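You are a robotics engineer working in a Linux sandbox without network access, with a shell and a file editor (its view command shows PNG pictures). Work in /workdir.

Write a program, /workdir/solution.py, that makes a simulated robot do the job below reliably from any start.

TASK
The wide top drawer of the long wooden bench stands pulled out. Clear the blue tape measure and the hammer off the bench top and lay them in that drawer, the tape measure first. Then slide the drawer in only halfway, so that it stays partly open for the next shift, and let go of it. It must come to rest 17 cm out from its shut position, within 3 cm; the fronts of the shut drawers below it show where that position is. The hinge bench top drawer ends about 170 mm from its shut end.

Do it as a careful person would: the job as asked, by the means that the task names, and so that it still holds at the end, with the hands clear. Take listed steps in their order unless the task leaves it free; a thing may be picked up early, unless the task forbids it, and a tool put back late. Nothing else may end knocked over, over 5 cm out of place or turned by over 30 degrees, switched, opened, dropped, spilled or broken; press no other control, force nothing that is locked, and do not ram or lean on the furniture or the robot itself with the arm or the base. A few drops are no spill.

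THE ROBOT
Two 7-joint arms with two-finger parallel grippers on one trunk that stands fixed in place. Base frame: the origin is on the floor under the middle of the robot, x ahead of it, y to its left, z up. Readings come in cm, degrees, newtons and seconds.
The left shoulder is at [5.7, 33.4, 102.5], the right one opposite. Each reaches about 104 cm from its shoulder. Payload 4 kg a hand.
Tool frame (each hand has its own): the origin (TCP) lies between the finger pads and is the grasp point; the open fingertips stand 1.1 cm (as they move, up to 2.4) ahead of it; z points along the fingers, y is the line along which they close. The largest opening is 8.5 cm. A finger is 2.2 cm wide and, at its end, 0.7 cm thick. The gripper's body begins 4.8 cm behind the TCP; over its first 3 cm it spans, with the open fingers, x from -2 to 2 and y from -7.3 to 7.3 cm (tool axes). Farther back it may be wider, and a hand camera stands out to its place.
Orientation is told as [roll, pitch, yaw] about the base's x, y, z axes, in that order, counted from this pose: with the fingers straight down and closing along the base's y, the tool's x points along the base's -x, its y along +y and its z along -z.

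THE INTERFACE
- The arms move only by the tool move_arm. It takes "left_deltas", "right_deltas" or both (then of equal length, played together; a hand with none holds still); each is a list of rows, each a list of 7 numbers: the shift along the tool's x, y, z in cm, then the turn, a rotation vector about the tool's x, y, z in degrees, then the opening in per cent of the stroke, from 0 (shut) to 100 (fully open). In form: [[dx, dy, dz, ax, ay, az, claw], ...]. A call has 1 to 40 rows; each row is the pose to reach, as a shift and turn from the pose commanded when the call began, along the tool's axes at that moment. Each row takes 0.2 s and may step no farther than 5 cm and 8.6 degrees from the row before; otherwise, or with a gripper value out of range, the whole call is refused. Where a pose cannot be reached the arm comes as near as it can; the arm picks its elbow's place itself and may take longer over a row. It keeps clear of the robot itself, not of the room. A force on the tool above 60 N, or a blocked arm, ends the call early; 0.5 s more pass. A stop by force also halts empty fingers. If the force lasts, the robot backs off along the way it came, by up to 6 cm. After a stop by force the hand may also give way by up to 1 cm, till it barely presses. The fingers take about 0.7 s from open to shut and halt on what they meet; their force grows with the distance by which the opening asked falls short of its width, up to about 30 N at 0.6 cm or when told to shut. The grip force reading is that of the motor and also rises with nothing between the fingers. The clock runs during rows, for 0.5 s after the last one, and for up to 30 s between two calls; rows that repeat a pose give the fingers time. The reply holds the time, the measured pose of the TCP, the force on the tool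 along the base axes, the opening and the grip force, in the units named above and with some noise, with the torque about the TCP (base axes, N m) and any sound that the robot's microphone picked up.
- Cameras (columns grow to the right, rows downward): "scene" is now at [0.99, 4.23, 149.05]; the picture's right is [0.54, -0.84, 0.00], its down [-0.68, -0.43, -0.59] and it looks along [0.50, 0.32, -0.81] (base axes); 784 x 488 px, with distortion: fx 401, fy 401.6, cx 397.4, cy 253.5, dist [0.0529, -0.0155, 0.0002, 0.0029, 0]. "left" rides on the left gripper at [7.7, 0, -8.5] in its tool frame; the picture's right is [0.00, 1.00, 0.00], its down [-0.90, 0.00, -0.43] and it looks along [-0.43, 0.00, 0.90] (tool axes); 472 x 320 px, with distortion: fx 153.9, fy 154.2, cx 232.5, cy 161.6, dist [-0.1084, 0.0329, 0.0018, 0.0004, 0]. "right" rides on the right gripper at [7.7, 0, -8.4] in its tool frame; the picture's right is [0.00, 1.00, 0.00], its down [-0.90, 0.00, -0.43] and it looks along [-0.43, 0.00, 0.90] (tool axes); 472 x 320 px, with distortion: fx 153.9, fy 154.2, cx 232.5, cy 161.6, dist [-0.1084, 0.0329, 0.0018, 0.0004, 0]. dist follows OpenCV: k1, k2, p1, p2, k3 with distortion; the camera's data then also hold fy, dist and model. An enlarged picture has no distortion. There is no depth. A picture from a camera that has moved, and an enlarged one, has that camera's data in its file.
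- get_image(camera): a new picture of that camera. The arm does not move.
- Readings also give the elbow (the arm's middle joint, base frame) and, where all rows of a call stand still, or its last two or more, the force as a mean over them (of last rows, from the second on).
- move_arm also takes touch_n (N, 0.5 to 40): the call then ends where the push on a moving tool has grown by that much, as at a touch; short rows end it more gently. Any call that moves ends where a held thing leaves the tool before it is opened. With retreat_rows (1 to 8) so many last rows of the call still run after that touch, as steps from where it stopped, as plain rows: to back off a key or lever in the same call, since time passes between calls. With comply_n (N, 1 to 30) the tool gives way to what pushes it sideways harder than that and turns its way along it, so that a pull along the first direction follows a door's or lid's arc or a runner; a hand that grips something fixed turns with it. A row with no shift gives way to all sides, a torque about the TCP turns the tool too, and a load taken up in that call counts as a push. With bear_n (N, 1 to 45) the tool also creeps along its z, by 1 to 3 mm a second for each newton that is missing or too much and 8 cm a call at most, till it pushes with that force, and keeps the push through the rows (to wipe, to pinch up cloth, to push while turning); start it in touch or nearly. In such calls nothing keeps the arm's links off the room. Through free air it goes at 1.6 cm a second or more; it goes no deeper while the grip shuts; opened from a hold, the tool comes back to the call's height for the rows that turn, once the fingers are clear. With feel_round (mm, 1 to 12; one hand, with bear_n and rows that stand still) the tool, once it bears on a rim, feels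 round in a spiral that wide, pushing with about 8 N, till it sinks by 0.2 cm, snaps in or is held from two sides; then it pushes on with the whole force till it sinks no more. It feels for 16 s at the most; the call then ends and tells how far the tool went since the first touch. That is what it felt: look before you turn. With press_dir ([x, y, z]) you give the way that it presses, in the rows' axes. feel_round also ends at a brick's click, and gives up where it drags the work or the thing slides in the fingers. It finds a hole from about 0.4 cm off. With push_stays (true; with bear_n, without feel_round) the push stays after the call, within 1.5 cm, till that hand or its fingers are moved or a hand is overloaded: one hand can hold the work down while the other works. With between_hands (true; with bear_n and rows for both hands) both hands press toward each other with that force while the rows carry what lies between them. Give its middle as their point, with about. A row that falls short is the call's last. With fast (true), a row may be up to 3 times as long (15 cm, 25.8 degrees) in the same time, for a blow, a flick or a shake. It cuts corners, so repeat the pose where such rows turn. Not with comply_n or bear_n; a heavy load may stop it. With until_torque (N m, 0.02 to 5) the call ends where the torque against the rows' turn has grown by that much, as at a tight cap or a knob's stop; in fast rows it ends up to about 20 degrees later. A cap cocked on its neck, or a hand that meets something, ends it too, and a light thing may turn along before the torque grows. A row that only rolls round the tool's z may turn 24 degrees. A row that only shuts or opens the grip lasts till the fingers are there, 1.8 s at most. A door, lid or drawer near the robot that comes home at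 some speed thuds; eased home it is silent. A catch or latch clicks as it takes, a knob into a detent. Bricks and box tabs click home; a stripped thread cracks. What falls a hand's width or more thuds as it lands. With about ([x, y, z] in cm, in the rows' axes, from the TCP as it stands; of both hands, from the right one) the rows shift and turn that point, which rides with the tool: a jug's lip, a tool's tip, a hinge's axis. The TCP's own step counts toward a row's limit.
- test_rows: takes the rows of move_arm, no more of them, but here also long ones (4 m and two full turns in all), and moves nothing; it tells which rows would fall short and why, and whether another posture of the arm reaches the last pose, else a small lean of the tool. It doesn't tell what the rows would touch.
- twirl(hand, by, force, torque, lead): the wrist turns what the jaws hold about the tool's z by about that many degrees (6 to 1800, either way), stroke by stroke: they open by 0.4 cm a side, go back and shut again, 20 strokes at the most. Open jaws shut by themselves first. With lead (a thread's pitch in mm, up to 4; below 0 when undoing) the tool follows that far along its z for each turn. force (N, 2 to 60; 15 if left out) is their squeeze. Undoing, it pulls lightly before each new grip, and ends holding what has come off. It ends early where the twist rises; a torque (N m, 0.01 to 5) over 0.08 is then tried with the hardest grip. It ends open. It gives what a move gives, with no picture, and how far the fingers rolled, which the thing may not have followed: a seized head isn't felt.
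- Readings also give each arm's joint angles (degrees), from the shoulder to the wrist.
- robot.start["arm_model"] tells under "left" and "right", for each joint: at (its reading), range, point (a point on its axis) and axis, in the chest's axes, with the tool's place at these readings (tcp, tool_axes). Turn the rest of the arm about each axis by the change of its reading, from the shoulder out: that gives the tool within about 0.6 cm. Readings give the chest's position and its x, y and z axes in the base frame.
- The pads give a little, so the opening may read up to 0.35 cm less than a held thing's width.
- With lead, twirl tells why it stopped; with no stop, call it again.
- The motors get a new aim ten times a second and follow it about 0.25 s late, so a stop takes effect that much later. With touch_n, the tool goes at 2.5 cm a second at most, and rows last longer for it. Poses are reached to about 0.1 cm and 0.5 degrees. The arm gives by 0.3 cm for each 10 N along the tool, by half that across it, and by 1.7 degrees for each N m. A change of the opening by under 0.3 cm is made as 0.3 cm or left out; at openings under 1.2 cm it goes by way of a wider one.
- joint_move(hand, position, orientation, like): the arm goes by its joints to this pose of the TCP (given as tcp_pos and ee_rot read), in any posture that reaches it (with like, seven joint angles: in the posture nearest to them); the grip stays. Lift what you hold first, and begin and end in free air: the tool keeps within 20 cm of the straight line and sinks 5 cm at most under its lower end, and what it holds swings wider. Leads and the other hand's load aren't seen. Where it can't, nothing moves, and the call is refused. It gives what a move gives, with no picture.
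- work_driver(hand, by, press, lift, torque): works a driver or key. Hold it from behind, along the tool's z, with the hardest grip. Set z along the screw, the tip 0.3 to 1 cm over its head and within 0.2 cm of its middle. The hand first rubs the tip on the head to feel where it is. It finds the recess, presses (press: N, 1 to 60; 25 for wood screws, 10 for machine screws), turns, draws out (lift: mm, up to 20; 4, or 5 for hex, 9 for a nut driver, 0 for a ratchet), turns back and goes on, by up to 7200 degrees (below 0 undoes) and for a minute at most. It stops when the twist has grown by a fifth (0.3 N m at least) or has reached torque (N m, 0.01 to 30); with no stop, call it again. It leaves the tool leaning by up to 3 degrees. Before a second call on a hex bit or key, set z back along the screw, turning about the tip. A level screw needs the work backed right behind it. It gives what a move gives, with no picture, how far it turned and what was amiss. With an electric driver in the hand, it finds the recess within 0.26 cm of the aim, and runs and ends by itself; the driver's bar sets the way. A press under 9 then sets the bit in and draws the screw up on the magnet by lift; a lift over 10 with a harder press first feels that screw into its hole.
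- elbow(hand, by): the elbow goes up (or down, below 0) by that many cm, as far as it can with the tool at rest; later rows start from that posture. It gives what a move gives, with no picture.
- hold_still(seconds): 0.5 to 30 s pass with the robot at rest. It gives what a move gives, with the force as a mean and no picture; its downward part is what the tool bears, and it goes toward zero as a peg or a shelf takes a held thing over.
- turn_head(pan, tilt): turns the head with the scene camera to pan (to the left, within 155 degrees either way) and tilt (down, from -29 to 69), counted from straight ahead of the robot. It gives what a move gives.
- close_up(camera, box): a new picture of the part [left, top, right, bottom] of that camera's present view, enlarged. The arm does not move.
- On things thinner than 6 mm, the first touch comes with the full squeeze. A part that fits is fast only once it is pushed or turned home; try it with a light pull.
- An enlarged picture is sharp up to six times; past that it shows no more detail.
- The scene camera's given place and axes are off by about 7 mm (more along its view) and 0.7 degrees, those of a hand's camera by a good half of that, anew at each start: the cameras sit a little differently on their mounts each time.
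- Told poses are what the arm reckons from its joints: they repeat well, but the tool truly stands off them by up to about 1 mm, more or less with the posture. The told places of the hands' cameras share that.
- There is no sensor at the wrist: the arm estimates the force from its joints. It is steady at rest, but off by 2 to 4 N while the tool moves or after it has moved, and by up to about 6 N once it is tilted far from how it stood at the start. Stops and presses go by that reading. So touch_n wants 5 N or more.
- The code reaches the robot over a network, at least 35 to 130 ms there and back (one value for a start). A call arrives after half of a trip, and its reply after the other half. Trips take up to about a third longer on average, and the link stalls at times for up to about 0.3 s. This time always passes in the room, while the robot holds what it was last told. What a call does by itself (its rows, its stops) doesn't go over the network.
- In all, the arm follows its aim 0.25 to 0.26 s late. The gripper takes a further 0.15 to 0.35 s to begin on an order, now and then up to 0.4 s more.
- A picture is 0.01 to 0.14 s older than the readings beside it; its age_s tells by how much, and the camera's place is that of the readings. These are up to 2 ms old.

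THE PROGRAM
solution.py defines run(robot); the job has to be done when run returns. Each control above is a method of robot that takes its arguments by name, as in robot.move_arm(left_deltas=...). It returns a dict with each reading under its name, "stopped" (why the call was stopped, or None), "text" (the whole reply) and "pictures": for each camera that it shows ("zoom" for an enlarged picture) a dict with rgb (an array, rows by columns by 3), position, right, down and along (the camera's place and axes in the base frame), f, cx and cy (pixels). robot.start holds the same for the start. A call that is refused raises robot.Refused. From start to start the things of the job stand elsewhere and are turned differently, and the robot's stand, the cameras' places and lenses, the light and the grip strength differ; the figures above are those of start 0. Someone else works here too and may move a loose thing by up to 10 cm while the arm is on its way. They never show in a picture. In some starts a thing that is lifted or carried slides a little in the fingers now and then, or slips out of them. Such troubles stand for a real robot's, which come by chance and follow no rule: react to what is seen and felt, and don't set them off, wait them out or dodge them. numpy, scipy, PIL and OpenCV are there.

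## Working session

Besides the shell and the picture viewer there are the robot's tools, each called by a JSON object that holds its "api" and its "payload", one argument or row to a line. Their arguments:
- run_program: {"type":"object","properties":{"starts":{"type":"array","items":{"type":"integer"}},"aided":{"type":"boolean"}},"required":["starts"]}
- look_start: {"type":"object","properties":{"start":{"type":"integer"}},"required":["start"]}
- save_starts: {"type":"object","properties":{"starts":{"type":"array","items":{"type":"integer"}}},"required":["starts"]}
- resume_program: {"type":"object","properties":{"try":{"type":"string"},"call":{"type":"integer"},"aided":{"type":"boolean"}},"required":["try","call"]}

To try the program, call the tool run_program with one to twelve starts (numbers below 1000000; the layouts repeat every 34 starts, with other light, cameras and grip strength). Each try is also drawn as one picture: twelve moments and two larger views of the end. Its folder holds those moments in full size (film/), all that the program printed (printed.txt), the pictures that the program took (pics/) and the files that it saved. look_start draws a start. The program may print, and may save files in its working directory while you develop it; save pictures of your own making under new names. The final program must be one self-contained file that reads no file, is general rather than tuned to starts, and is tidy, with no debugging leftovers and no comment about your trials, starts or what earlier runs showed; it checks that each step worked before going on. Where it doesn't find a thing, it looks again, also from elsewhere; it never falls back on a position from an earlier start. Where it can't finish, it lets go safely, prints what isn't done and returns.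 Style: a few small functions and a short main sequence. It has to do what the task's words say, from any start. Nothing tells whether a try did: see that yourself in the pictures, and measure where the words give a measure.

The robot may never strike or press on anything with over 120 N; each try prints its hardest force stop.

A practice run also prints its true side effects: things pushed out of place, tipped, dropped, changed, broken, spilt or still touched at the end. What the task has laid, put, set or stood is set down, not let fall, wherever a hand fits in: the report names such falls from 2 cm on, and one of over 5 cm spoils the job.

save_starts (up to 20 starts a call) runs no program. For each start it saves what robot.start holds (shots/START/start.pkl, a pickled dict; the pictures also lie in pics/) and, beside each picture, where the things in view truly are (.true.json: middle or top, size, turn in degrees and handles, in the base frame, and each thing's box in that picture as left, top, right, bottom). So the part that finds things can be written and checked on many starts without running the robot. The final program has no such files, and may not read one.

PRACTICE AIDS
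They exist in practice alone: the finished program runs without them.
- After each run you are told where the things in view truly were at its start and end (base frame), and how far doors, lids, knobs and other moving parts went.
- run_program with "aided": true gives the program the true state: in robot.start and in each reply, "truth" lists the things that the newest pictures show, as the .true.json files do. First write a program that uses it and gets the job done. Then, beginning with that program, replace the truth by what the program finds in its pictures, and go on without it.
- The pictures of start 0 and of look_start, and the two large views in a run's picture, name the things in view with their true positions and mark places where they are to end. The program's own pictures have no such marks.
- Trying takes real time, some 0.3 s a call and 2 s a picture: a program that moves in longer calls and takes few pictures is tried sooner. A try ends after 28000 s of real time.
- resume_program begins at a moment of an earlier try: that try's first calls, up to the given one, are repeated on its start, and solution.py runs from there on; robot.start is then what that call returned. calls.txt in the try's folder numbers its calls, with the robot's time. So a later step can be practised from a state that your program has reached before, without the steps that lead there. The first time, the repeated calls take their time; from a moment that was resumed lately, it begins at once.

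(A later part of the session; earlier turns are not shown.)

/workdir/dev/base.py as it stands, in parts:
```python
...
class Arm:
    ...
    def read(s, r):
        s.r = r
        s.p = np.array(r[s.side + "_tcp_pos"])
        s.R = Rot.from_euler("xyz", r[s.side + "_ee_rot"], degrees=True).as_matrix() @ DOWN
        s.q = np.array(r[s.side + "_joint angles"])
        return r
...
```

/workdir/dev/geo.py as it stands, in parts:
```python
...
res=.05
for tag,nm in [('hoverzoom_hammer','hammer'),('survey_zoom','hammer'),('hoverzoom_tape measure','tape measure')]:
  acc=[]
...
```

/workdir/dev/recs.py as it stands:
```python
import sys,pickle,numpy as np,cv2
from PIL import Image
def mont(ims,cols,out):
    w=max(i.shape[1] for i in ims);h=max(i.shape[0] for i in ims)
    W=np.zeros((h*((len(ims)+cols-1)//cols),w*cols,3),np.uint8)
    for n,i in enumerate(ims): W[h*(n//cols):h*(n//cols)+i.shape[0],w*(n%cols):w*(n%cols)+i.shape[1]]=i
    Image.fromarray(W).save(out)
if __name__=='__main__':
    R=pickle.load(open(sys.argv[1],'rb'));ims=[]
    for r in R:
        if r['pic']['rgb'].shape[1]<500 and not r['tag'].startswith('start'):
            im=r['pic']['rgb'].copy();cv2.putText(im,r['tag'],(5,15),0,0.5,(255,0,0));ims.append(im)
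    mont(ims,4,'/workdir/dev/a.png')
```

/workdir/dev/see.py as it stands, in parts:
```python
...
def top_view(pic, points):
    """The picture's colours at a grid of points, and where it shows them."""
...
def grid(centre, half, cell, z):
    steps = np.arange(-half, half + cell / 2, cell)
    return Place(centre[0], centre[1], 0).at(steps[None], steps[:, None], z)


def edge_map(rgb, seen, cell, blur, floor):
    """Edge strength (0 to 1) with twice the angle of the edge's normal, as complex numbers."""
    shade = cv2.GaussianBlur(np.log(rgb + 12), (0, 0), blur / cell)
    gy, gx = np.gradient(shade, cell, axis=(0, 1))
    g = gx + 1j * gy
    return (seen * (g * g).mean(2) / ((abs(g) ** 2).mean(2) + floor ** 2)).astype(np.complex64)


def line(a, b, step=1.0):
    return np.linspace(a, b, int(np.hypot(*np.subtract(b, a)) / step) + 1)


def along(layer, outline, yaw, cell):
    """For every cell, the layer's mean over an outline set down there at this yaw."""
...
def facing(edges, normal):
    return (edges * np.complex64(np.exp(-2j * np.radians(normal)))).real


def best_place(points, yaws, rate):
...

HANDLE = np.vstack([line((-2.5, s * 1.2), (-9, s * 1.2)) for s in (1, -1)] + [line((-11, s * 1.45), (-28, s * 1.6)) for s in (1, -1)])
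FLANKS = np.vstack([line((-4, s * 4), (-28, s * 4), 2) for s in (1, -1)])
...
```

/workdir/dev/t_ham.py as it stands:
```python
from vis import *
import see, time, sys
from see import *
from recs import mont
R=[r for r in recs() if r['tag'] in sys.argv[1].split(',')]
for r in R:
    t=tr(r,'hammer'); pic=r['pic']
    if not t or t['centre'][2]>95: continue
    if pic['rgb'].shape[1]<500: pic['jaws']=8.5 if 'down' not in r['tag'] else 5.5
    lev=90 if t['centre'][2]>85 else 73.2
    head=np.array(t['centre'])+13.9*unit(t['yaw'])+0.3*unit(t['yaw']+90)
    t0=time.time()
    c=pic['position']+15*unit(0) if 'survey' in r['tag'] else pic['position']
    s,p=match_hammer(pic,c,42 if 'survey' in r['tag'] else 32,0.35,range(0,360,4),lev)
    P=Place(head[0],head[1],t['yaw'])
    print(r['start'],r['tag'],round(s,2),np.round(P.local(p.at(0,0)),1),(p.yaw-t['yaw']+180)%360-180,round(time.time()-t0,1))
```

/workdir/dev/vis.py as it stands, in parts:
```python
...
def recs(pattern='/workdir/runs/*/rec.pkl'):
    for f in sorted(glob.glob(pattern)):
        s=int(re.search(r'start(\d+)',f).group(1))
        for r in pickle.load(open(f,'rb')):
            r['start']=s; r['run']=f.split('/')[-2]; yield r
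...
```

View /workdir/dev/a.png

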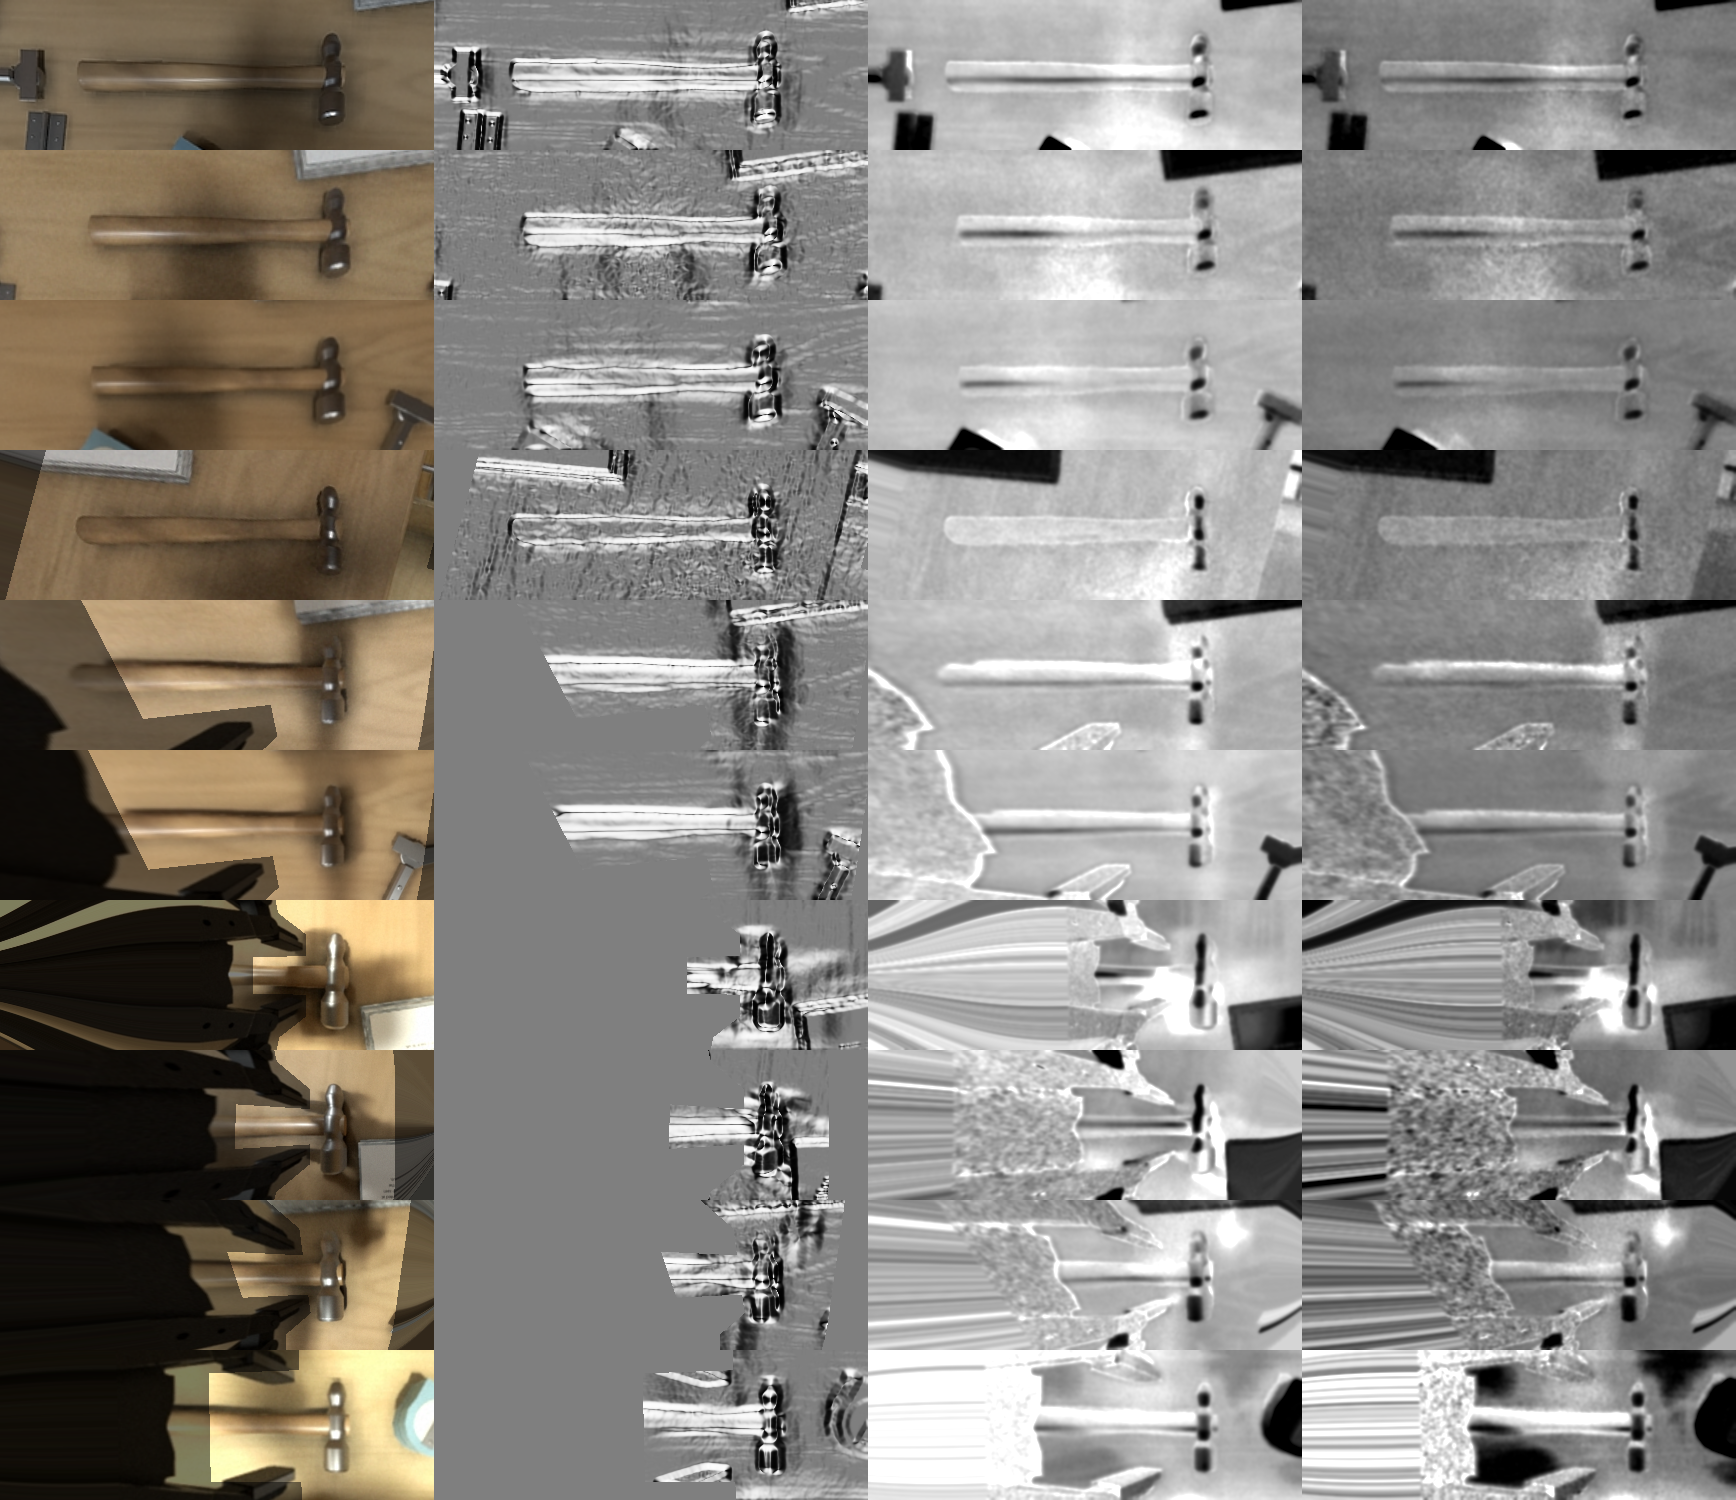

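```bash
cd /workdir/dev; python3 - <<'E'
s=open('see.py').read()
s=s[:s.index('HANDLE = np.vstack')]
s+='''
def patch(us, vs, step=1.0):
    return np.vstack([line((us[0], v), (us[1], v), step) for v in vs])


# The hammer, from the middle of its head, with the handle toward -u: parts and the bare ground beside them.
NECK = patch((-2.5, -9), (-1.1, -0.4, 0.4, 1.1), 1.5), patch((-3.5, -9), (-3.2, -2.3, 2.3, 3.2), 1.5)
SHAFT = patch((-11, -28), (-1.4, -0.5, 0.5, 1.4), 2), patch((-11, -28), (-3.6, -2.7, 2.7, 3.6), 2)
HEAD = (patch((-1, 1), np.linspace(-4.8, 4.8, 9)),
        np.vstack([patch((-2.8, 2.8), (-4.5, -3, 3, 4.5), 5.6), patch((-1, 1), (-6.6, 6.6)), patch((2.8, 2.8), (-1.5, 0, 1.5))]))


def match_hammer(pic, centre, half, cell, yaws, level, f1=0.25, f2=0.8, blur=0.2):
    points = grid(centre, half, cell, level + 1.4)
    rgb, seen = top_view(pic, points)
    edges, bold = edge_map(rgb, seen, cell, blur, f1), edge_map(rgb, seen, cell, blur, f2)

    def rate(yaw):
        def stands_out(layer, part, need=0.5):
            inside, around = (along(layer, p, yaw, cell) / np.maximum(along(seen, p, yaw, cell), need) for p in part)
            return np.maximum(inside - np.maximum(around, 0), 0)
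        sides = facing(edges, yaw + 90)
        return (stands_out(sides, NECK) * stands_out(sides, SHAFT, 0.3) * stands_out(abs(bold) + 0.5 * facing(bold, yaw), HEAD, 0.8)) ** (1 / 3)
    return best_place(points, yaws, rate)
'''
open('see.py','w').write(s)
E
python3 t_ham.py survey,survey_zoom | paste - - ; python3 t_ham.py hover_hammer,down_hammer,laid_hammer,laidtop_hammer | paste - -
```

```text
0 survey 0.31 [ 0.9 -0.7] 0.0 0.9	0 survey_zoom 0.34 [ 0.9 -0.7] 0.0 0.8
0 survey 0.32 [-40.7   3. ] -88.0 0.5	0 survey_zoom 0.34 [ 1.  -4.3] -176.0 0.5
1 survey 0.37 [0.  0.4] 2.0 0.6	1 survey_zoom 0.35 [0.  0.4] 2.0 0.6
1 survey 0.39 [0.  0.3] 2.0 0.7	1 survey_zoom 0.38 [0.  0.3] 2.0 0.6
13 survey 0.3 [ 1.7 -2. ] -176.0 0.5	13 survey_zoom 0.35 [ 0.3 -2.1] -176.0 0.5
13 survey 0.31 [ 0.5 -1.4] -180.0 0.6	13 survey_zoom 0.35 [ 0.5 -1.4] -180.0 0.5
15 survey 0.27 [-0.4 -0. ] 2.0 0.5	15 survey_zoom 0.3 [ 0.7 -0.1] 2.0 0.5
15 survey 0.26 [-0.1 -0.3] 2.0 0.6	15 survey_zoom 0.28 [ 0.6 -0.3] 2.0 0.5
2 survey 0.34 [-13.9 -37.6] 0.0 0.5	2 survey_zoom 0.34 [-45.4  13.6] -4.0 0.6
2 survey 0.34 [-14.1 -37.4] 0.0 0.6	2 survey_zoom 0.28 [ 1.6 -0.5] 0.0 0.7
24 survey 0.37 [-21.2 -35.4] -4.0 0.6	24 survey_zoom 0.31 [-48.8  17.1] -12.0 0.6
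24 survey 0.36 [-20.9 -35.2] -4.0 0.6	24 survey_zoom 0.29 [ 0.6 -1.2] 4.0 0.6
26 survey 0.32 [0.2 0.8] 0.0 0.6	26 survey_zoom 0.35 [0.2 1.6] 4.0 0.6
26 survey 0.32 [0.3 0.9] 0.0 0.6	26 survey_zoom 0.35 [0.2 2.5] 4.0 0.6
28 survey 0.33 [ 23.7 -11.8] 73.0 0.6	28 survey_zoom 0.34 [-34.3 -33.6] 73.0 0.6
28 survey 0.32 [ 23.8 -10.8] 73.0 0.6	28 survey_zoom 0.31 [-33.7 -33.4] 69.0 0.6
3 survey 0.3 [ -4.1 -36.5] -4.0 0.6	3 survey_zoom 0.3 [-38.4  16.1] -4.0 0.6
3 survey 0.3 [-19.8 -36. ] -180.0 0.6	3 survey_zoom 0.3 [-38.6  16.5] 0.0 0.6
33 survey 0.35 [ 23.4 -13.9] 77.0 0.6	33 survey_zoom 0.26 [-32.6 -33.7] 69.0 0.6
33 survey 0.34 [ 23.5 -14.1] 77.0 0.6	33 survey_zoom 0.26 [-32.4 -33.2] 69.0 0.6
9 survey 0.29 [-0.2 -0. ] 0.0 0.6	9 survey_zoom 0.37 [ 9.5 44.8] -92.0 0.6
9 survey 0.3 [10.  44.9] -92.0 0.6	9 survey_zoom 0.37 [ 9.5 43.9] -92.0 0.6
0 hover_hammer 0.4 [ 0.6 -0.7] 0.0 0.4	0 down_hammer 0.26 [ 1.5 -0.1] 4.0 0.4
0 laid_hammer 0.45 [0.6 0.3] -1.0 0.4	0 laidtop_hammer 0.39 [0.9 1. ] -1.0 0.4
1 hover_hammer 0.52 [-0.1 -1.2] -2.0 0.4	1 down_hammer 0.39 [ 0.3 -1. ] -4.0 0.4
1 laid_hammer 0.11 [15.5 41.4] 56.0 0.4	1 laidtop_hammer 0.31 [20.3 52.6] 4.0 0.4
13 hover_hammer 0.5 [ 1.1 -0.1] 0.0 0.4	13 down_hammer 0.32 [ 2.  -2.5] -8.0 0.4
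13 laid_hammer 0.51 [ 0.4 -0.1] -2.0 0.4	13 laidtop_hammer 0.47 [0.6 0.7] -2.0 0.4
15 hover_hammer 0.39 [0.7 0.1] -2.0 0.4	15 down_hammer 0.31 [0.8 0.4] 2.0 0.4
2 hover_hammer 0.37 [0.9 0.2] 0.0 0.4	2 down_hammer 0.31 [ 0.4 -1.2] -4.0 0.4
2 laid_hammer 0.62 [ 0.1 -1.5] 2.0 0.4	2 laidtop_hammer 0.55 [ 0.1 -1.3] 2.0 0.4
24 hover_hammer 0.4 [0.6 0.7] 0.0 0.4	24 down_hammer 0.32 [ 1.4 -2.3] -12.0 0.4
24 laid_hammer 0.6 [ 0.6 -1.3] 3.0 0.4	24 laidtop_hammer 0.5 [-0.2 -1.2] 3.0 0.4
26 hover_hammer 0.46 [ 0.2 -0.6] 0.0 0.4	26 down_hammer 0.29 [ 2.9 -2.6] 80.0 0.4
26 laid_hammer 0.19 [-36.4  28.4] 153.0 0.4	26 laidtop_hammer 0.4 [-45.7  17.2] -111.0 0.4
28 hover_hammer 0.54 [12.9  1.5] 73.0 0.4	28 down_hammer 0.44 [-0.5 -0.9] -7.0 0.4
28 laid_hammer 0.48 [-0.8  0.2] -2.0 0.4	28 laidtop_hammer 0.52 [-1.1  0.2] -2.0 0.4
3 hover_hammer 0.52 [ 0.8 -0.4] -4.0 0.4	3 down_hammer 0.49 [0.6 0.7] 0.0 0.4
3 laid_hammer 0.45 [ 0.2 -0.1] -2.0 0.4	3 laidtop_hammer 0.53 [ 0.5 -0.1] -2.0 0.4
33 hover_hammer 0.35 [ 2.  -0.6] 1.0 0.4	33 down_hammer 0.46 [ 0.7 -0.3] -7.0 0.4
33 laid_hammer 0.47 [0.3 0.5] -2.0 0.4	33 laidtop_hammer 0.48 [0.6 0.1] -2.0 0.4
9 hover_hammer 0.49 [ 0.2 -0.6] 0.0 0.4	9 down_hammer 0.31 [2.  0.8] 4.0 0.4
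```

```bash
cd /workdir; ls; ls dev runs; echo; cat dev/motion.py; echo ------; cat dev/aided.py
```

```text
dev
pics
runs
shots
solution.py
start0
dev:
a.png
aided.py
b.png
base.py
geo.py
h.png
m0.png
m1.png
m2.png
mont.py
motion.py
quiet.py
recs.py
see.py
t_ham.py
tab.py
v_ham.py
vis.py

runs:
003_start9
004_start0
005_start0
006_start1
006_start13
006_start15
006_start2
006_start24
006_start26
006_start28
006_start3
006_start33
006_start9

import itertools
import pickle
import cv2
import numpy as np
from scipy.spatial.transform import Rotation as Rot

UP = np.array([0.0, 0.0, 1.0])
BENCH_Z, FLOOR_Z, HANDLE_Z = 90.0, 73.2, 79.3
UPPER_ARM, FOREARM, HAND = 42.1, 31.4, 31.0


class Trouble(Exception):
    pass


def wrap(a):
    return (a + 180) % 360 - 180


def unit(a):
    return np.array([np.cos(np.radians(a)), np.sin(np.radians(a)), 0.0])


def bearing(v):
    return np.degrees(np.arctan2(v[1], v[0]))


def attitude(heading, pitch=0.0, roll=0.0):
    """Tool axes: camera side toward heading; fingers tipped toward it by pitch, and to its left by roll."""
    return Rot.from_euler("ZXY", [heading, roll, -pitch], degrees=True).as_matrix() @ np.diag([1.0, -1, -1])


def angles(R):
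    h, r, p = Rot.from_matrix(R @ np.diag([1.0, -1, -1])).as_euler("ZXY", degrees=True)
    return np.array([h, -p, r])


class Arm:
    def __init__(self, robot, side):
        self.robot, self.side = robot, side
        self.sign = 1 if side == "left" else -1
        self.shoulder = np.array([5.7, 33.4 * self.sign, 102.5])
        self.claw = 100.0
        self.note(robot.start)

    def note(self, reply):
        self.reply = reply
        self.pos = np.array(reply[self.side + "_tcp_pos"])
        self.R = Rot.from_euler("xyz", reply[self.side + "_ee_rot"], degrees=True).as_matrix() @ np.diag([-1.0, 1, -1])
        self.width = reply[self.side + "_gripper_width"]
        return reply

    def posture(self, pos, R):
        """Joint angles with the elbow up, and None out of reach."""
        to = pos - HAND * R[:, 2] - self.shoulder
        d = np.linalg.norm(to)
        if not 28 < d < 71.5:
            return None
        az = bearing(to)
        n = unit(az + 90)
        q2 = np.arccos(to[2] / d) - np.arccos((UPPER_ARM ** 2 + d * d - FOREARM ** 2) / (2 * UPPER_ARM * d))
        q4 = np.arccos((d * d - UPPER_ARM ** 2 - FOREARM ** 2) / (2 * UPPER_ARM * FOREARM))
        fore = np.sin(q2 + q4) * unit(az) + np.cos(q2 + q4) * UP
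        hinge = np.cross(fore, R[:, 2])
        q5 = np.arctan2(np.cross(n, hinge) @ fore, n @ hinge)
        q7 = np.arctan2(np.cross(hinge, -R[:, 1]) @ R[:, 2], hinge @ -R[:, 1])
        return np.degrees([np.radians(az), q2, 0, q4, q5, np.arccos(fore @ R[:, 2]), q7])

    def can(self, pos, R):
        q = self.posture(pos, R)
        return q is not None and 15 < q[5] < 112 and abs(q[6]) < 155 and abs(q[4]) < 110

    def spin(self, pos, R):
        """The tool's angles, with the heading counted so that no path crosses the wrist's stop."""
        a = angles(R)
        az = bearing(pos - HAND * R[:, 2] - self.shoulder)
        a[0] = az + wrap(a[0] - az)
        return a

    def move(self, *poses, claw=None, step=4.0, turn=7.0, hold=0, **options):
        self.claw = self.claw if claw is None else claw
        path, p0, a0 = [], self.pos, self.spin(self.pos, self.R)
        for p, R in poses:
            a = self.spin(p, R)
            n = int(max(np.linalg.norm(p - p0) / step, np.linalg.norm(a - a0) / turn)) + 1
            path += [(p0 + (p - p0) * k / n, attitude(*(a0 + (a - a0) * k / n))) for k in range(1, n + 1)]
            p0, a0 = p, a
        path += path[-1:] * hold
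        for first in range(0, len(path), 40):
            rows = [[*self.R.T @ (p - self.pos), *Rot.from_matrix(self.R.T @ R).as_rotvec(degrees=True), self.claw]
                    for p, R in path[first:first + 40]]
            reply = self.note(self.robot.move_arm(**{self.side + "_deltas": np.array(rows).tolist()}, **options))
            log(self, path[-1][0])
            if reply["stopped"]:
                break
        return np.linalg.norm(self.pos - path[-1][0]) < 1.0 and not reply["stopped"]

    def grip(self, claw, **options):
        self.move((self.pos, self.R), claw=claw, hold=3, **options)


def log(arm, want):
    r = arm.reply; s = arm.side
    extra = [l for l in r["text"].split("\n") if not any(l.startswith(k) for k in ("t:", "left_", "right_", "chest", "head pan", "left joints allow", "right joints allow"))]
    print(f"  {r['t']:.1f} {s} {arm.pos.round(1)} err {np.linalg.norm(arm.pos - want):.1f} a {angles(arm.R).round()} F {r[s + '_force']} T {r[s + '_ft_torque']} w {arm.width} g {r[s + '_finger_force']} q {np.round(r[s + '_joint angles'])} {r['stopped'] or ''} {extra or ''}")
------

REC = []
def rec(tag, reply, cam="zoom"):
    pic = reply["pictures"][cam]
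    REC.append(dict(tag=tag, pic=pic, truth=reply.get("truth"), read={k: v for k, v in reply.items() if k not in ("pictures", "truth", "arm_model")}))
    pickle.dump(REC, open("rec.pkl", "wb"))
    return reply
def true(reply, name):
    return next((t for t in reply["truth"] if t["name"] == name), None)

def fly(arm, pos, R):
    s = arm.sign
    like = arm.posture(pos, R) * [-s, 1, 1, 1, s, 1, s]
    rpy = Rot.from_matrix(R @ np.diag([-1.0, 1, -1])).as_euler("xyz", degrees=True)
    arm.note(arm.robot.joint_move(hand=arm.side, position=pos.tolist(), orientation=rpy.tolist(), like=like.tolist()))
    log(arm, pos)

def park(arm):
    fly(arm, np.array([28.0, 48.0 * arm.sign, 115.0]), attitude(30 * arm.sign))

def tip_drop(R, w):
    ext = np.sqrt(5.7 ** 2 - (w / 2 - 0.6) ** 2) - 3.28
    return ext * abs(R[2, 2]) + 1.1 * abs(R[2, 0]) + (w / 2 + 0.7) * abs(R[2, 1])

def grasp_pose(arm, point, level, headings, w):
    best = None
    for h, pitch, roll in itertools.product(headings, range(-10, 41, 5), range(-25, 26, 5)):
        R = attitude(h, pitch, roll)
        z = level + 0.4 + tip_drop(R, w)
        pos = point + R[:, 2] * (z - point[2]) / R[2, 2]
        if arm.can(pos, R) and arm.can(pos + 9 * UP, R):
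            cost = abs(pitch) + 3 * abs(roll) + 0.1 * abs(arm.posture(pos, R)[6])
            if best is None or cost < best[0]:
                best = cost, pos, R
    return best

def run(robot):
    arms = [Arm(robot, "left"), Arm(robot, "right")]
    for c in ("scene", "left", "right"): rec("start_" + c, robot.start, c)
    d = true(robot.start, "hinge bench top drawer")
    yaw = bearing(-np.array(d["axis"])); H = np.array(d["handles"][0][:2] + [0])
    at = lambda u, v, z: H + u * unit(yaw) + v * unit(yaw + 90) + z * UP
    for a in arms: park(a)
    rec("parked", robot.get_image(camera="scene"), "scene")
    near = lambda p: min(arms, key=lambda a: np.linalg.norm(a.shoulder - p))
    arm = near(at(30, -20, 115))
    # drawer view
    for name in ("tape measure", "hammer"):
        arm.move((at(30, -20, 115), attitude(yaw, 30)), claw=100)
        r = rec("survey", robot.get_image(camera=arm.side), arm.side)
        r = rec("survey_zoom", robot.close_up(camera=arm.side, box=[76, 0, 396, 217]))
        for k in range(4):
            t = true(r, name)
            c = np.array(t["centre"])
            if name == "hammer":
                along = t["yaw"]; point = c + unit(along) * 9.5; point[2] = 91.3
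                _, pos, R = grasp_pose(arm, point, BENCH_Z, [along, along + 180], 2.4)
            else:
                along = t["yaw"]; point = c
                _, pos, R = grasp_pose(arm, point, BENCH_Z, [along, along + 180], 7.1)
            if k and np.linalg.norm(pos + 9 * UP - arm.pos) < 1.5: break
            arm.move((pos + 9 * UP, R))
            r = rec("hover_" + name, robot.get_image(camera=arm.side), arm.side)
            r = rec("hoverzoom_" + name, robot.close_up(camera=arm.side, box=[146, 100, 326, 222] if name != "hammer" else [86, 70, 386, 274]))
        arm.move((pos + 3.5 * UP, R), claw=100 if name != "hammer" else 65, hold=2)
        arm.move((pos, R), touch_n=10)
        rec("down_" + name, robot.get_image(camera=arm.side), arm.side)
        arm.grip(0)
        arm.move((pos + 9 * UP, R), step=2)
        r = rec("lifted_" + name, robot.get_image(camera=arm.side), arm.side); print(true(r, name))
        h0, pitch, roll = angles(R)
        best = None
        for v, turn in itertools.product(range(-28, 29, 4), (90, -90) if name == "hammer" else range(0, 360, 30)):
            R2 = attitude(h0 + yaw + turn - along, pitch, roll)
            p2 = at(20.5, v, pos[2] - BENCH_Z + FLOOR_Z)
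            if name == "hammer":
                ends = v + np.sign(turn) * 6, v - np.sign(turn) * 25
                if max(np.abs(ends)) > 37 or min(ends) - 9 < vt < max(ends) + 9: continue
            top = p2 + (pos[2] + 9 - p2[2]) * UP
            if arm.can(p2, R2) and arm.can(top, R2):
                cost = np.linalg.norm(p2 - arm.shoulder) + 0.1 * abs(arm.spin(p2, R2)[0] - arm.spin(pos, R)[0])
                if best is None or cost < best[0]: best = cost, p2, top, R2, v
        _, p2, top, R2, vt = best
        arm.move((top, R2), step=3, turn=6)
        r = rec("over_" + name, robot.get_image(camera=arm.side), arm.side); print(true(r, name))
        arm.move((p2 + 3 * UP, R2), step=2.5)
        arm.move((p2 - 1.5 * UP, R2), touch_n=6, step=0.5)
        r = rec("set_" + name, robot.get_image(camera=arm.side), arm.side); print(true(r, name))
        arm.grip(100 if name != "hammer" else 65)
        arm.move((p2 + 9 * UP, R2))
        r = rec("laid_" + name, robot.get_image(camera=arm.side), arm.side); print(true(r, name))
        arm.move((top + 3 * UP, R2), claw=100)
        r = rec("laidtop_" + name, robot.get_image(camera=arm.side), arm.side); print(true(r, name))
    a2 = near(at(0, 0, 80))
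    if a2 is not arm: park(arm)
    arm = a2
    arm.move((at(16, 0, 112), attitude(yaw, 20)), claw=100)
    rec("drawer", robot.get_image(camera=arm.side), arm.side)
    # handle
    opts = []
    for s in (90, -90):
        R = attitude(yaw + s, 0, -np.sign(s) * 45)
        p = at(0, 0, HANDLE_Z) - 0.9 * R[:, 2]
        print(s, arm.posture(p, R), arm.posture(p - 10 * R[:, 2], R), arm.posture(p + 16 * unit(yaw), R))
        if arm.can(p, R): opts.append((abs(arm.posture(p, R)[6]), p, R))
    _, p, R = min(opts, key=lambda o: o[0])
    pre = p - 9 * R[:, 2]
    arm.move((pre + 15 * UP, R), (pre, R))
    rec("handle", robot.get_image(camera=arm.side), arm.side)
    arm.move((p - 4 * R[:, 2], R), claw=38, hold=3)
    arm.move((p, R), touch_n=8)
    arm.grip(0)
    rec("handle2", robot.get_image(camera=arm.side), arm.side)
    arm.move((p + 8 * unit(yaw), R), step=1)
    arm.move((p + 16 * unit(yaw), R), step=1)
    arm.grip(38)
    arm.move((pre + 16 * unit(yaw), R), (pre + 16 * unit(yaw) + 20 * UP, R))
    arm.move((at(24, 0, 112), attitude(yaw, 20)), claw=100)
    rec("end", robot.get_image(camera=arm.side), arm.side)
```

```bash
cd /workdir/dev; cat see.py; echo -----; cat vis.py; echo -----; cat tab.py; echo ----; cat recs.py; echo ----; cat t_ham.py; echo ----; cat quiet.py
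```

```text
import cv2
import numpy as np
from collections import namedtuple

UP = np.array([0.0, 0.0, 1.0])
BENCH_Z, FLOOR_Z, RIM_Z, SIDE_Z = 90.0, 73.2, 85.3, 83.5


def unit(a):
    return np.array([np.cos(np.radians(a)), np.sin(np.radians(a)), 0.0])


class Place(namedtuple("Place", "x y yaw")):
    """A position and direction on the floor plan."""

    def at(self, u, v, z=0.0):
        c, s, _ = unit(self.yaw)
        return np.stack(np.broadcast_arrays(self.x + c * u - s * v, self.y + s * u + c * v, z), -1)

    def local(self, points):
        d = np.asarray(points) - self.at(0, 0)
        return d @ unit(self.yaw), d @ unit(self.yaw + 90)


def top_view(pic, points):
    """The picture's colours at a grid of points, and where it shows them."""
    d = points - pic["position"]
    depth = np.maximum(d @ pic["along"], 1e-3)
    x, y = np.clip(d @ pic["right"] / depth, -3, 3), np.clip(d @ pic["down"] / depth, -3, 3)
    k1, k2, p1, p2, k3 = pic.get("dist", np.zeros(5))
    r = x * x + y * y
    gain = 1 + r * (k1 + r * (k2 + r * k3))
    col = pic["cx"] + pic["f"] * (x * gain + 2 * p1 * x * y + p2 * (r + 2 * x * x))
    row = pic["cy"] + pic.get("fy", pic["f"]) * (y * gain + p1 * (r + 2 * y * y) + 2 * p2 * x * y)
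    h, w = pic["rgb"].shape[:2]
    seen = (col > 1) & (col < w - 2) & (row > 1) & (row < h - 2) & (r < 4)
    if "jaws" in pic:
        seen &= y < np.interp(abs(x) + (8.5 - pic["jaws"]) / 24, [0.3, 0.31, 0.52, 0.72, 1.05, 2], [0.6, 0.1, 0.1, 0.36, 0.42, 1])
    rgb = cv2.remap(pic["rgb"].astype(np.float32), col.astype(np.float32), row.astype(np.float32), cv2.INTER_LINEAR,
                    borderMode=cv2.BORDER_REPLICATE)
    return rgb, seen


def grid(centre, half, cell, z):
    steps = np.arange(-half, half + cell / 2, cell)
    return Place(centre[0], centre[1], 0).at(steps[None], steps[:, None], z)


def edge_map(rgb, seen, cell, blur, floor):
    """Edge strength (0 to 1) with twice the angle of the edge's normal, as complex numbers."""
    shade = cv2.GaussianBlur(np.log(rgb + 12), (0, 0), blur / cell)
    gy, gx = np.gradient(shade, cell, axis=(0, 1))
    g = gx + 1j * gy
    return (seen * (g * g).mean(2) / ((abs(g) ** 2).mean(2) + floor ** 2)).astype(np.complex64)


def line(a, b, step=1.0):
    return np.linspace(a, b, int(np.hypot(*np.subtract(b, a)) / step) + 1)


def along(layer, outline, yaw, cell):
    """For every cell, the layer's mean over an outline set down there at this yaw."""
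    shifts = np.rint(Place(0, 0, yaw).at(*outline.T)[:, :2] / cell).astype(int)
    pad, (h, w) = abs(shifts).max(), layer.shape
    padded = np.pad(layer.astype(np.float32), pad)
    total = np.zeros((h, w), np.float32)
    for dx, dy in shifts + pad:
        total += padded[dy:dy + h, dx:dx + w]
    return total / len(shifts)


def facing(edges, normal):
    return (edges * np.complex64(np.exp(-2j * np.radians(normal)))).real


def best_place(points, yaws, rate):
    best = -np.inf, None
    for yaw in yaws:
        score = rate(yaw)
        at = np.unravel_index(score.argmax(), score.shape)
        if score[at] > best[0]:
            best = float(score[at]), Place(*points[at][:2], yaw)
    return best



def patch(us, vs, step=1.0):
    return np.vstack([line((us[0], v), (us[1], v), step) for v in vs])


# The hammer, from the middle of its head, with the handle toward -u: parts and the bare ground beside them.
NECK = patch((-2.5, -9), (-1.1, -0.4, 0.4, 1.1), 1.5), patch((-3.5, -9), (-3.2, -2.3, 2.3, 3.2), 1.5)
SHAFT = patch((-11, -28), (-1.4, -0.5, 0.5, 1.4), 2), patch((-11, -28), (-3.6, -2.7, 2.7, 3.6), 2)
HEAD = (patch((-1, 1), np.linspace(-4.8, 4.8, 9)),
        np.vstack([patch((-2.8, 2.8), (-4.5, -3, 3, 4.5), 5.6), patch((-1, 1), (-6.6, 6.6)), patch((2.8, 2.8), (-1.5, 0, 1.5))]))


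def match_hammer(pic, centre, half, cell, yaws, level, f1=0.25, f2=0.8, blur=0.2):
    points = grid(centre, half, cell, level + 1.4)
    rgb, seen = top_view(pic, points)
    edges, bold = edge_map(rgb, seen, cell, blur, f1), edge_map(rgb, seen, cell, blur, f2)

    def rate(yaw):
        def stands_out(layer, part, need=0.5):
            inside, around = (along(layer, p, yaw, cell) / np.maximum(along(seen, p, yaw, cell), need) for p in part)
            return np.maximum(inside - np.maximum(around, 0), 0)
        sides = facing(edges, yaw + 90)
        return (stands_out(sides, NECK) * stands_out(sides, SHAFT, 0.3) * stands_out(abs(bold) + 0.5 * facing(bold, yaw), HEAD, 0.8)) ** (1 / 3)
    return best_place(points, yaws, rate)
-----
import pickle, json, numpy as np, cv2
from PIL import Image
import sys; sys.path.insert(0,'/workdir/dev')
from tab import truth
def load(i): return pickle.load(open(f'/workdir/shots/{i}/start.pkl','rb'))
def loadpic(path):
    j=json.load(open(path+'.json'))
    p={k:(np.array(v) if isinstance(v,list) else v) for k,v in j.items()}
    p['rgb']=np.array(Image.open(path+'.png').convert('RGB')); return p
def project(pic,P):
    d=np.asarray(P,float)-pic['position']
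    z=d@pic['along']; z=np.where(z>1,z,np.nan)
    x=d@pic['right']/z; y=d@pic['down']/z
    k1,k2,p1,p2,k3=pic.get('dist',np.zeros(5))
    r=x*x+y*y; g=1+r*(k1+r*(k2+r*k3))
    xd=x*g+2*p1*x*y+p2*(r+2*x*x); yd=y*g+p1*(r+2*y*y)+2*p2*x*y
    return np.stack([pic['cx']+pic['f']*xd,pic['cy']+pic.get('fy',pic['f'])*yd],-1)
def sample(pic,P):
    uv=np.nan_to_num(project(pic,P),nan=-9).astype(np.float32)
    return cv2.remap(pic['rgb'],uv[...,0],uv[...,1],cv2.INTER_LINEAR)
def frame(i):
    d=truth(i)['hinge bench top drawer']
    a=-np.array(d['axis']);a/=np.linalg.norm(a); l=np.array([-a[1],a[0],0]);H=np.array(d['handles'][0][:2]+[0])
    return H,a,l
import glob,re
def recs(pattern='/workdir/runs/*/rec.pkl'):
    for f in sorted(glob.glob(pattern)):
        s=int(re.search(r'start(\d+)',f).group(1))
        for r in pickle.load(open(f,'rb')):
            r['start']=s; r['run']=f.split('/')[-2]; yield r
def tr(r,name): return next((t for t in r['truth'] or [] if t['name']==name),None)
def unit(a): return np.array([np.cos(np.radians(a)), np.sin(np.radians(a)), 0.0])
-----
import pickle,json,glob,numpy as np
def truth(i):
    th={}
    for c in ['scene','left','right']:
        for t in json.load(open(f'/workdir/shots/{i}/pics/000_{c}.true.json'))['things']:
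            th.setdefault(t['name'],t)
    return th
if __name__=='__main__':
  for i in range(34):
    s=pickle.load(open(f'shots/{i}/start.pkl','rb'))
    th=truth(i)
    d=th['hinge bench top drawer'];t=th['tape measure'];h=th['hammer']
    a=-np.array(d['axis'][:2]);a/=np.linalg.norm(a); l=np.array([-a[1],a[0]]);H=np.array(d['handles'][0][:2])
    rel=lambda p: np.round([(np.array(p[:2])-H)@a,(np.array(p[:2])-H)@l],1).tolist()
    yd=round(np.degrees(np.arctan2(a[1],a[0])))
    print(i,'H',d['handles'][0][:2],yd,d['now'],'| tape',t['centre'][:2],t['yaw']-yd,rel(t['centre']),'| ham',h['centre'][:2],h['yaw']-yd,rel(h['centre']),'| L',np.round(s['left_tcp_pos']).tolist())
----
import sys,pickle,numpy as np,cv2
from PIL import Image
def mont(ims,cols,out):
    w=max(i.shape[1] for i in ims);h=max(i.shape[0] for i in ims)
    W=np.zeros((h*((len(ims)+cols-1)//cols),w*cols,3),np.uint8)
    for n,i in enumerate(ims): W[h*(n//cols):h*(n//cols)+i.shape[0],w*(n%cols):w*(n%cols)+i.shape[1]]=i
    Image.fromarray(W).save(out)
if __name__=='__main__':
    R=pickle.load(open(sys.argv[1],'rb'));ims=[]
    for r in R:
        if r['pic']['rgb'].shape[1]<500 and not r['tag'].startswith('start'):
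            im=r['pic']['rgb'].copy();cv2.putText(im,r['tag'],(5,15),0,0.5,(255,0,0));ims.append(im)
    mont(ims,4,'/workdir/dev/a.png')
----
from vis import *
import see, time, sys
from see import *
from recs import mont
R=[r for r in recs() if r['tag'] in sys.argv[1].split(',')]
for r in R:
    t=tr(r,'hammer'); pic=r['pic']
    if not t or t['centre'][2]>95: continue
    if pic['rgb'].shape[1]<500: pic['jaws']=8.5 if 'down' not in r['tag'] else 5.5
    lev=90 if t['centre'][2]>85 else 73.2
    head=np.array(t['centre'])+13.9*unit(t['yaw'])+0.3*unit(t['yaw']+90)
    t0=time.time()
    c=pic['position']+15*unit(0) if 'survey' in r['tag'] else pic['position']
    s,p=match_hammer(pic,c,42 if 'survey' in r['tag'] else 32,0.35,range(0,360,4),lev)
    P=Place(head[0],head[1],t['yaw'])
    print(r['start'],r['tag'],round(s,2),np.round(P.local(p.at(0,0)),1),(p.yaw-t['yaw']+180)%360-180,round(time.time()-t0,1))
----

_print = print
def print(*a):
    with open("log.txt", "a") as f: _print(*a, file=f)
```

```bash
cd /workdir/dev; python - <<'E'
from vis import *
from recs import mont
R=[r for r in recs() if r['tag'] in ('survey_zoom',)]
ims=[]
seen=set()
for r in R:
    if r['start'] in seen: continue
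    seen.add(r['start'])
    im=r['pic']['rgb'].copy(); cv2.putText(im,str(r['start']),(5,15),0,0.5,(255,0,0)); ims.append(im)
mont(ims,4,'a.png')
R=[r for r in recs() if r['tag'] in ('hoverzoom_hammer',)]
ims=[]
seen=set()
for r in R:
    if r['start'] in seen: continue
    seen.add(r['start'])
    im=r['pic']['rgb'].copy(); cv2.putText(im,str(r['start']),(5,15),0,0.5,(255,0,0)); ims.append(im)
mont(ims,4,'b.png')
E
```

```text
(no output)
```

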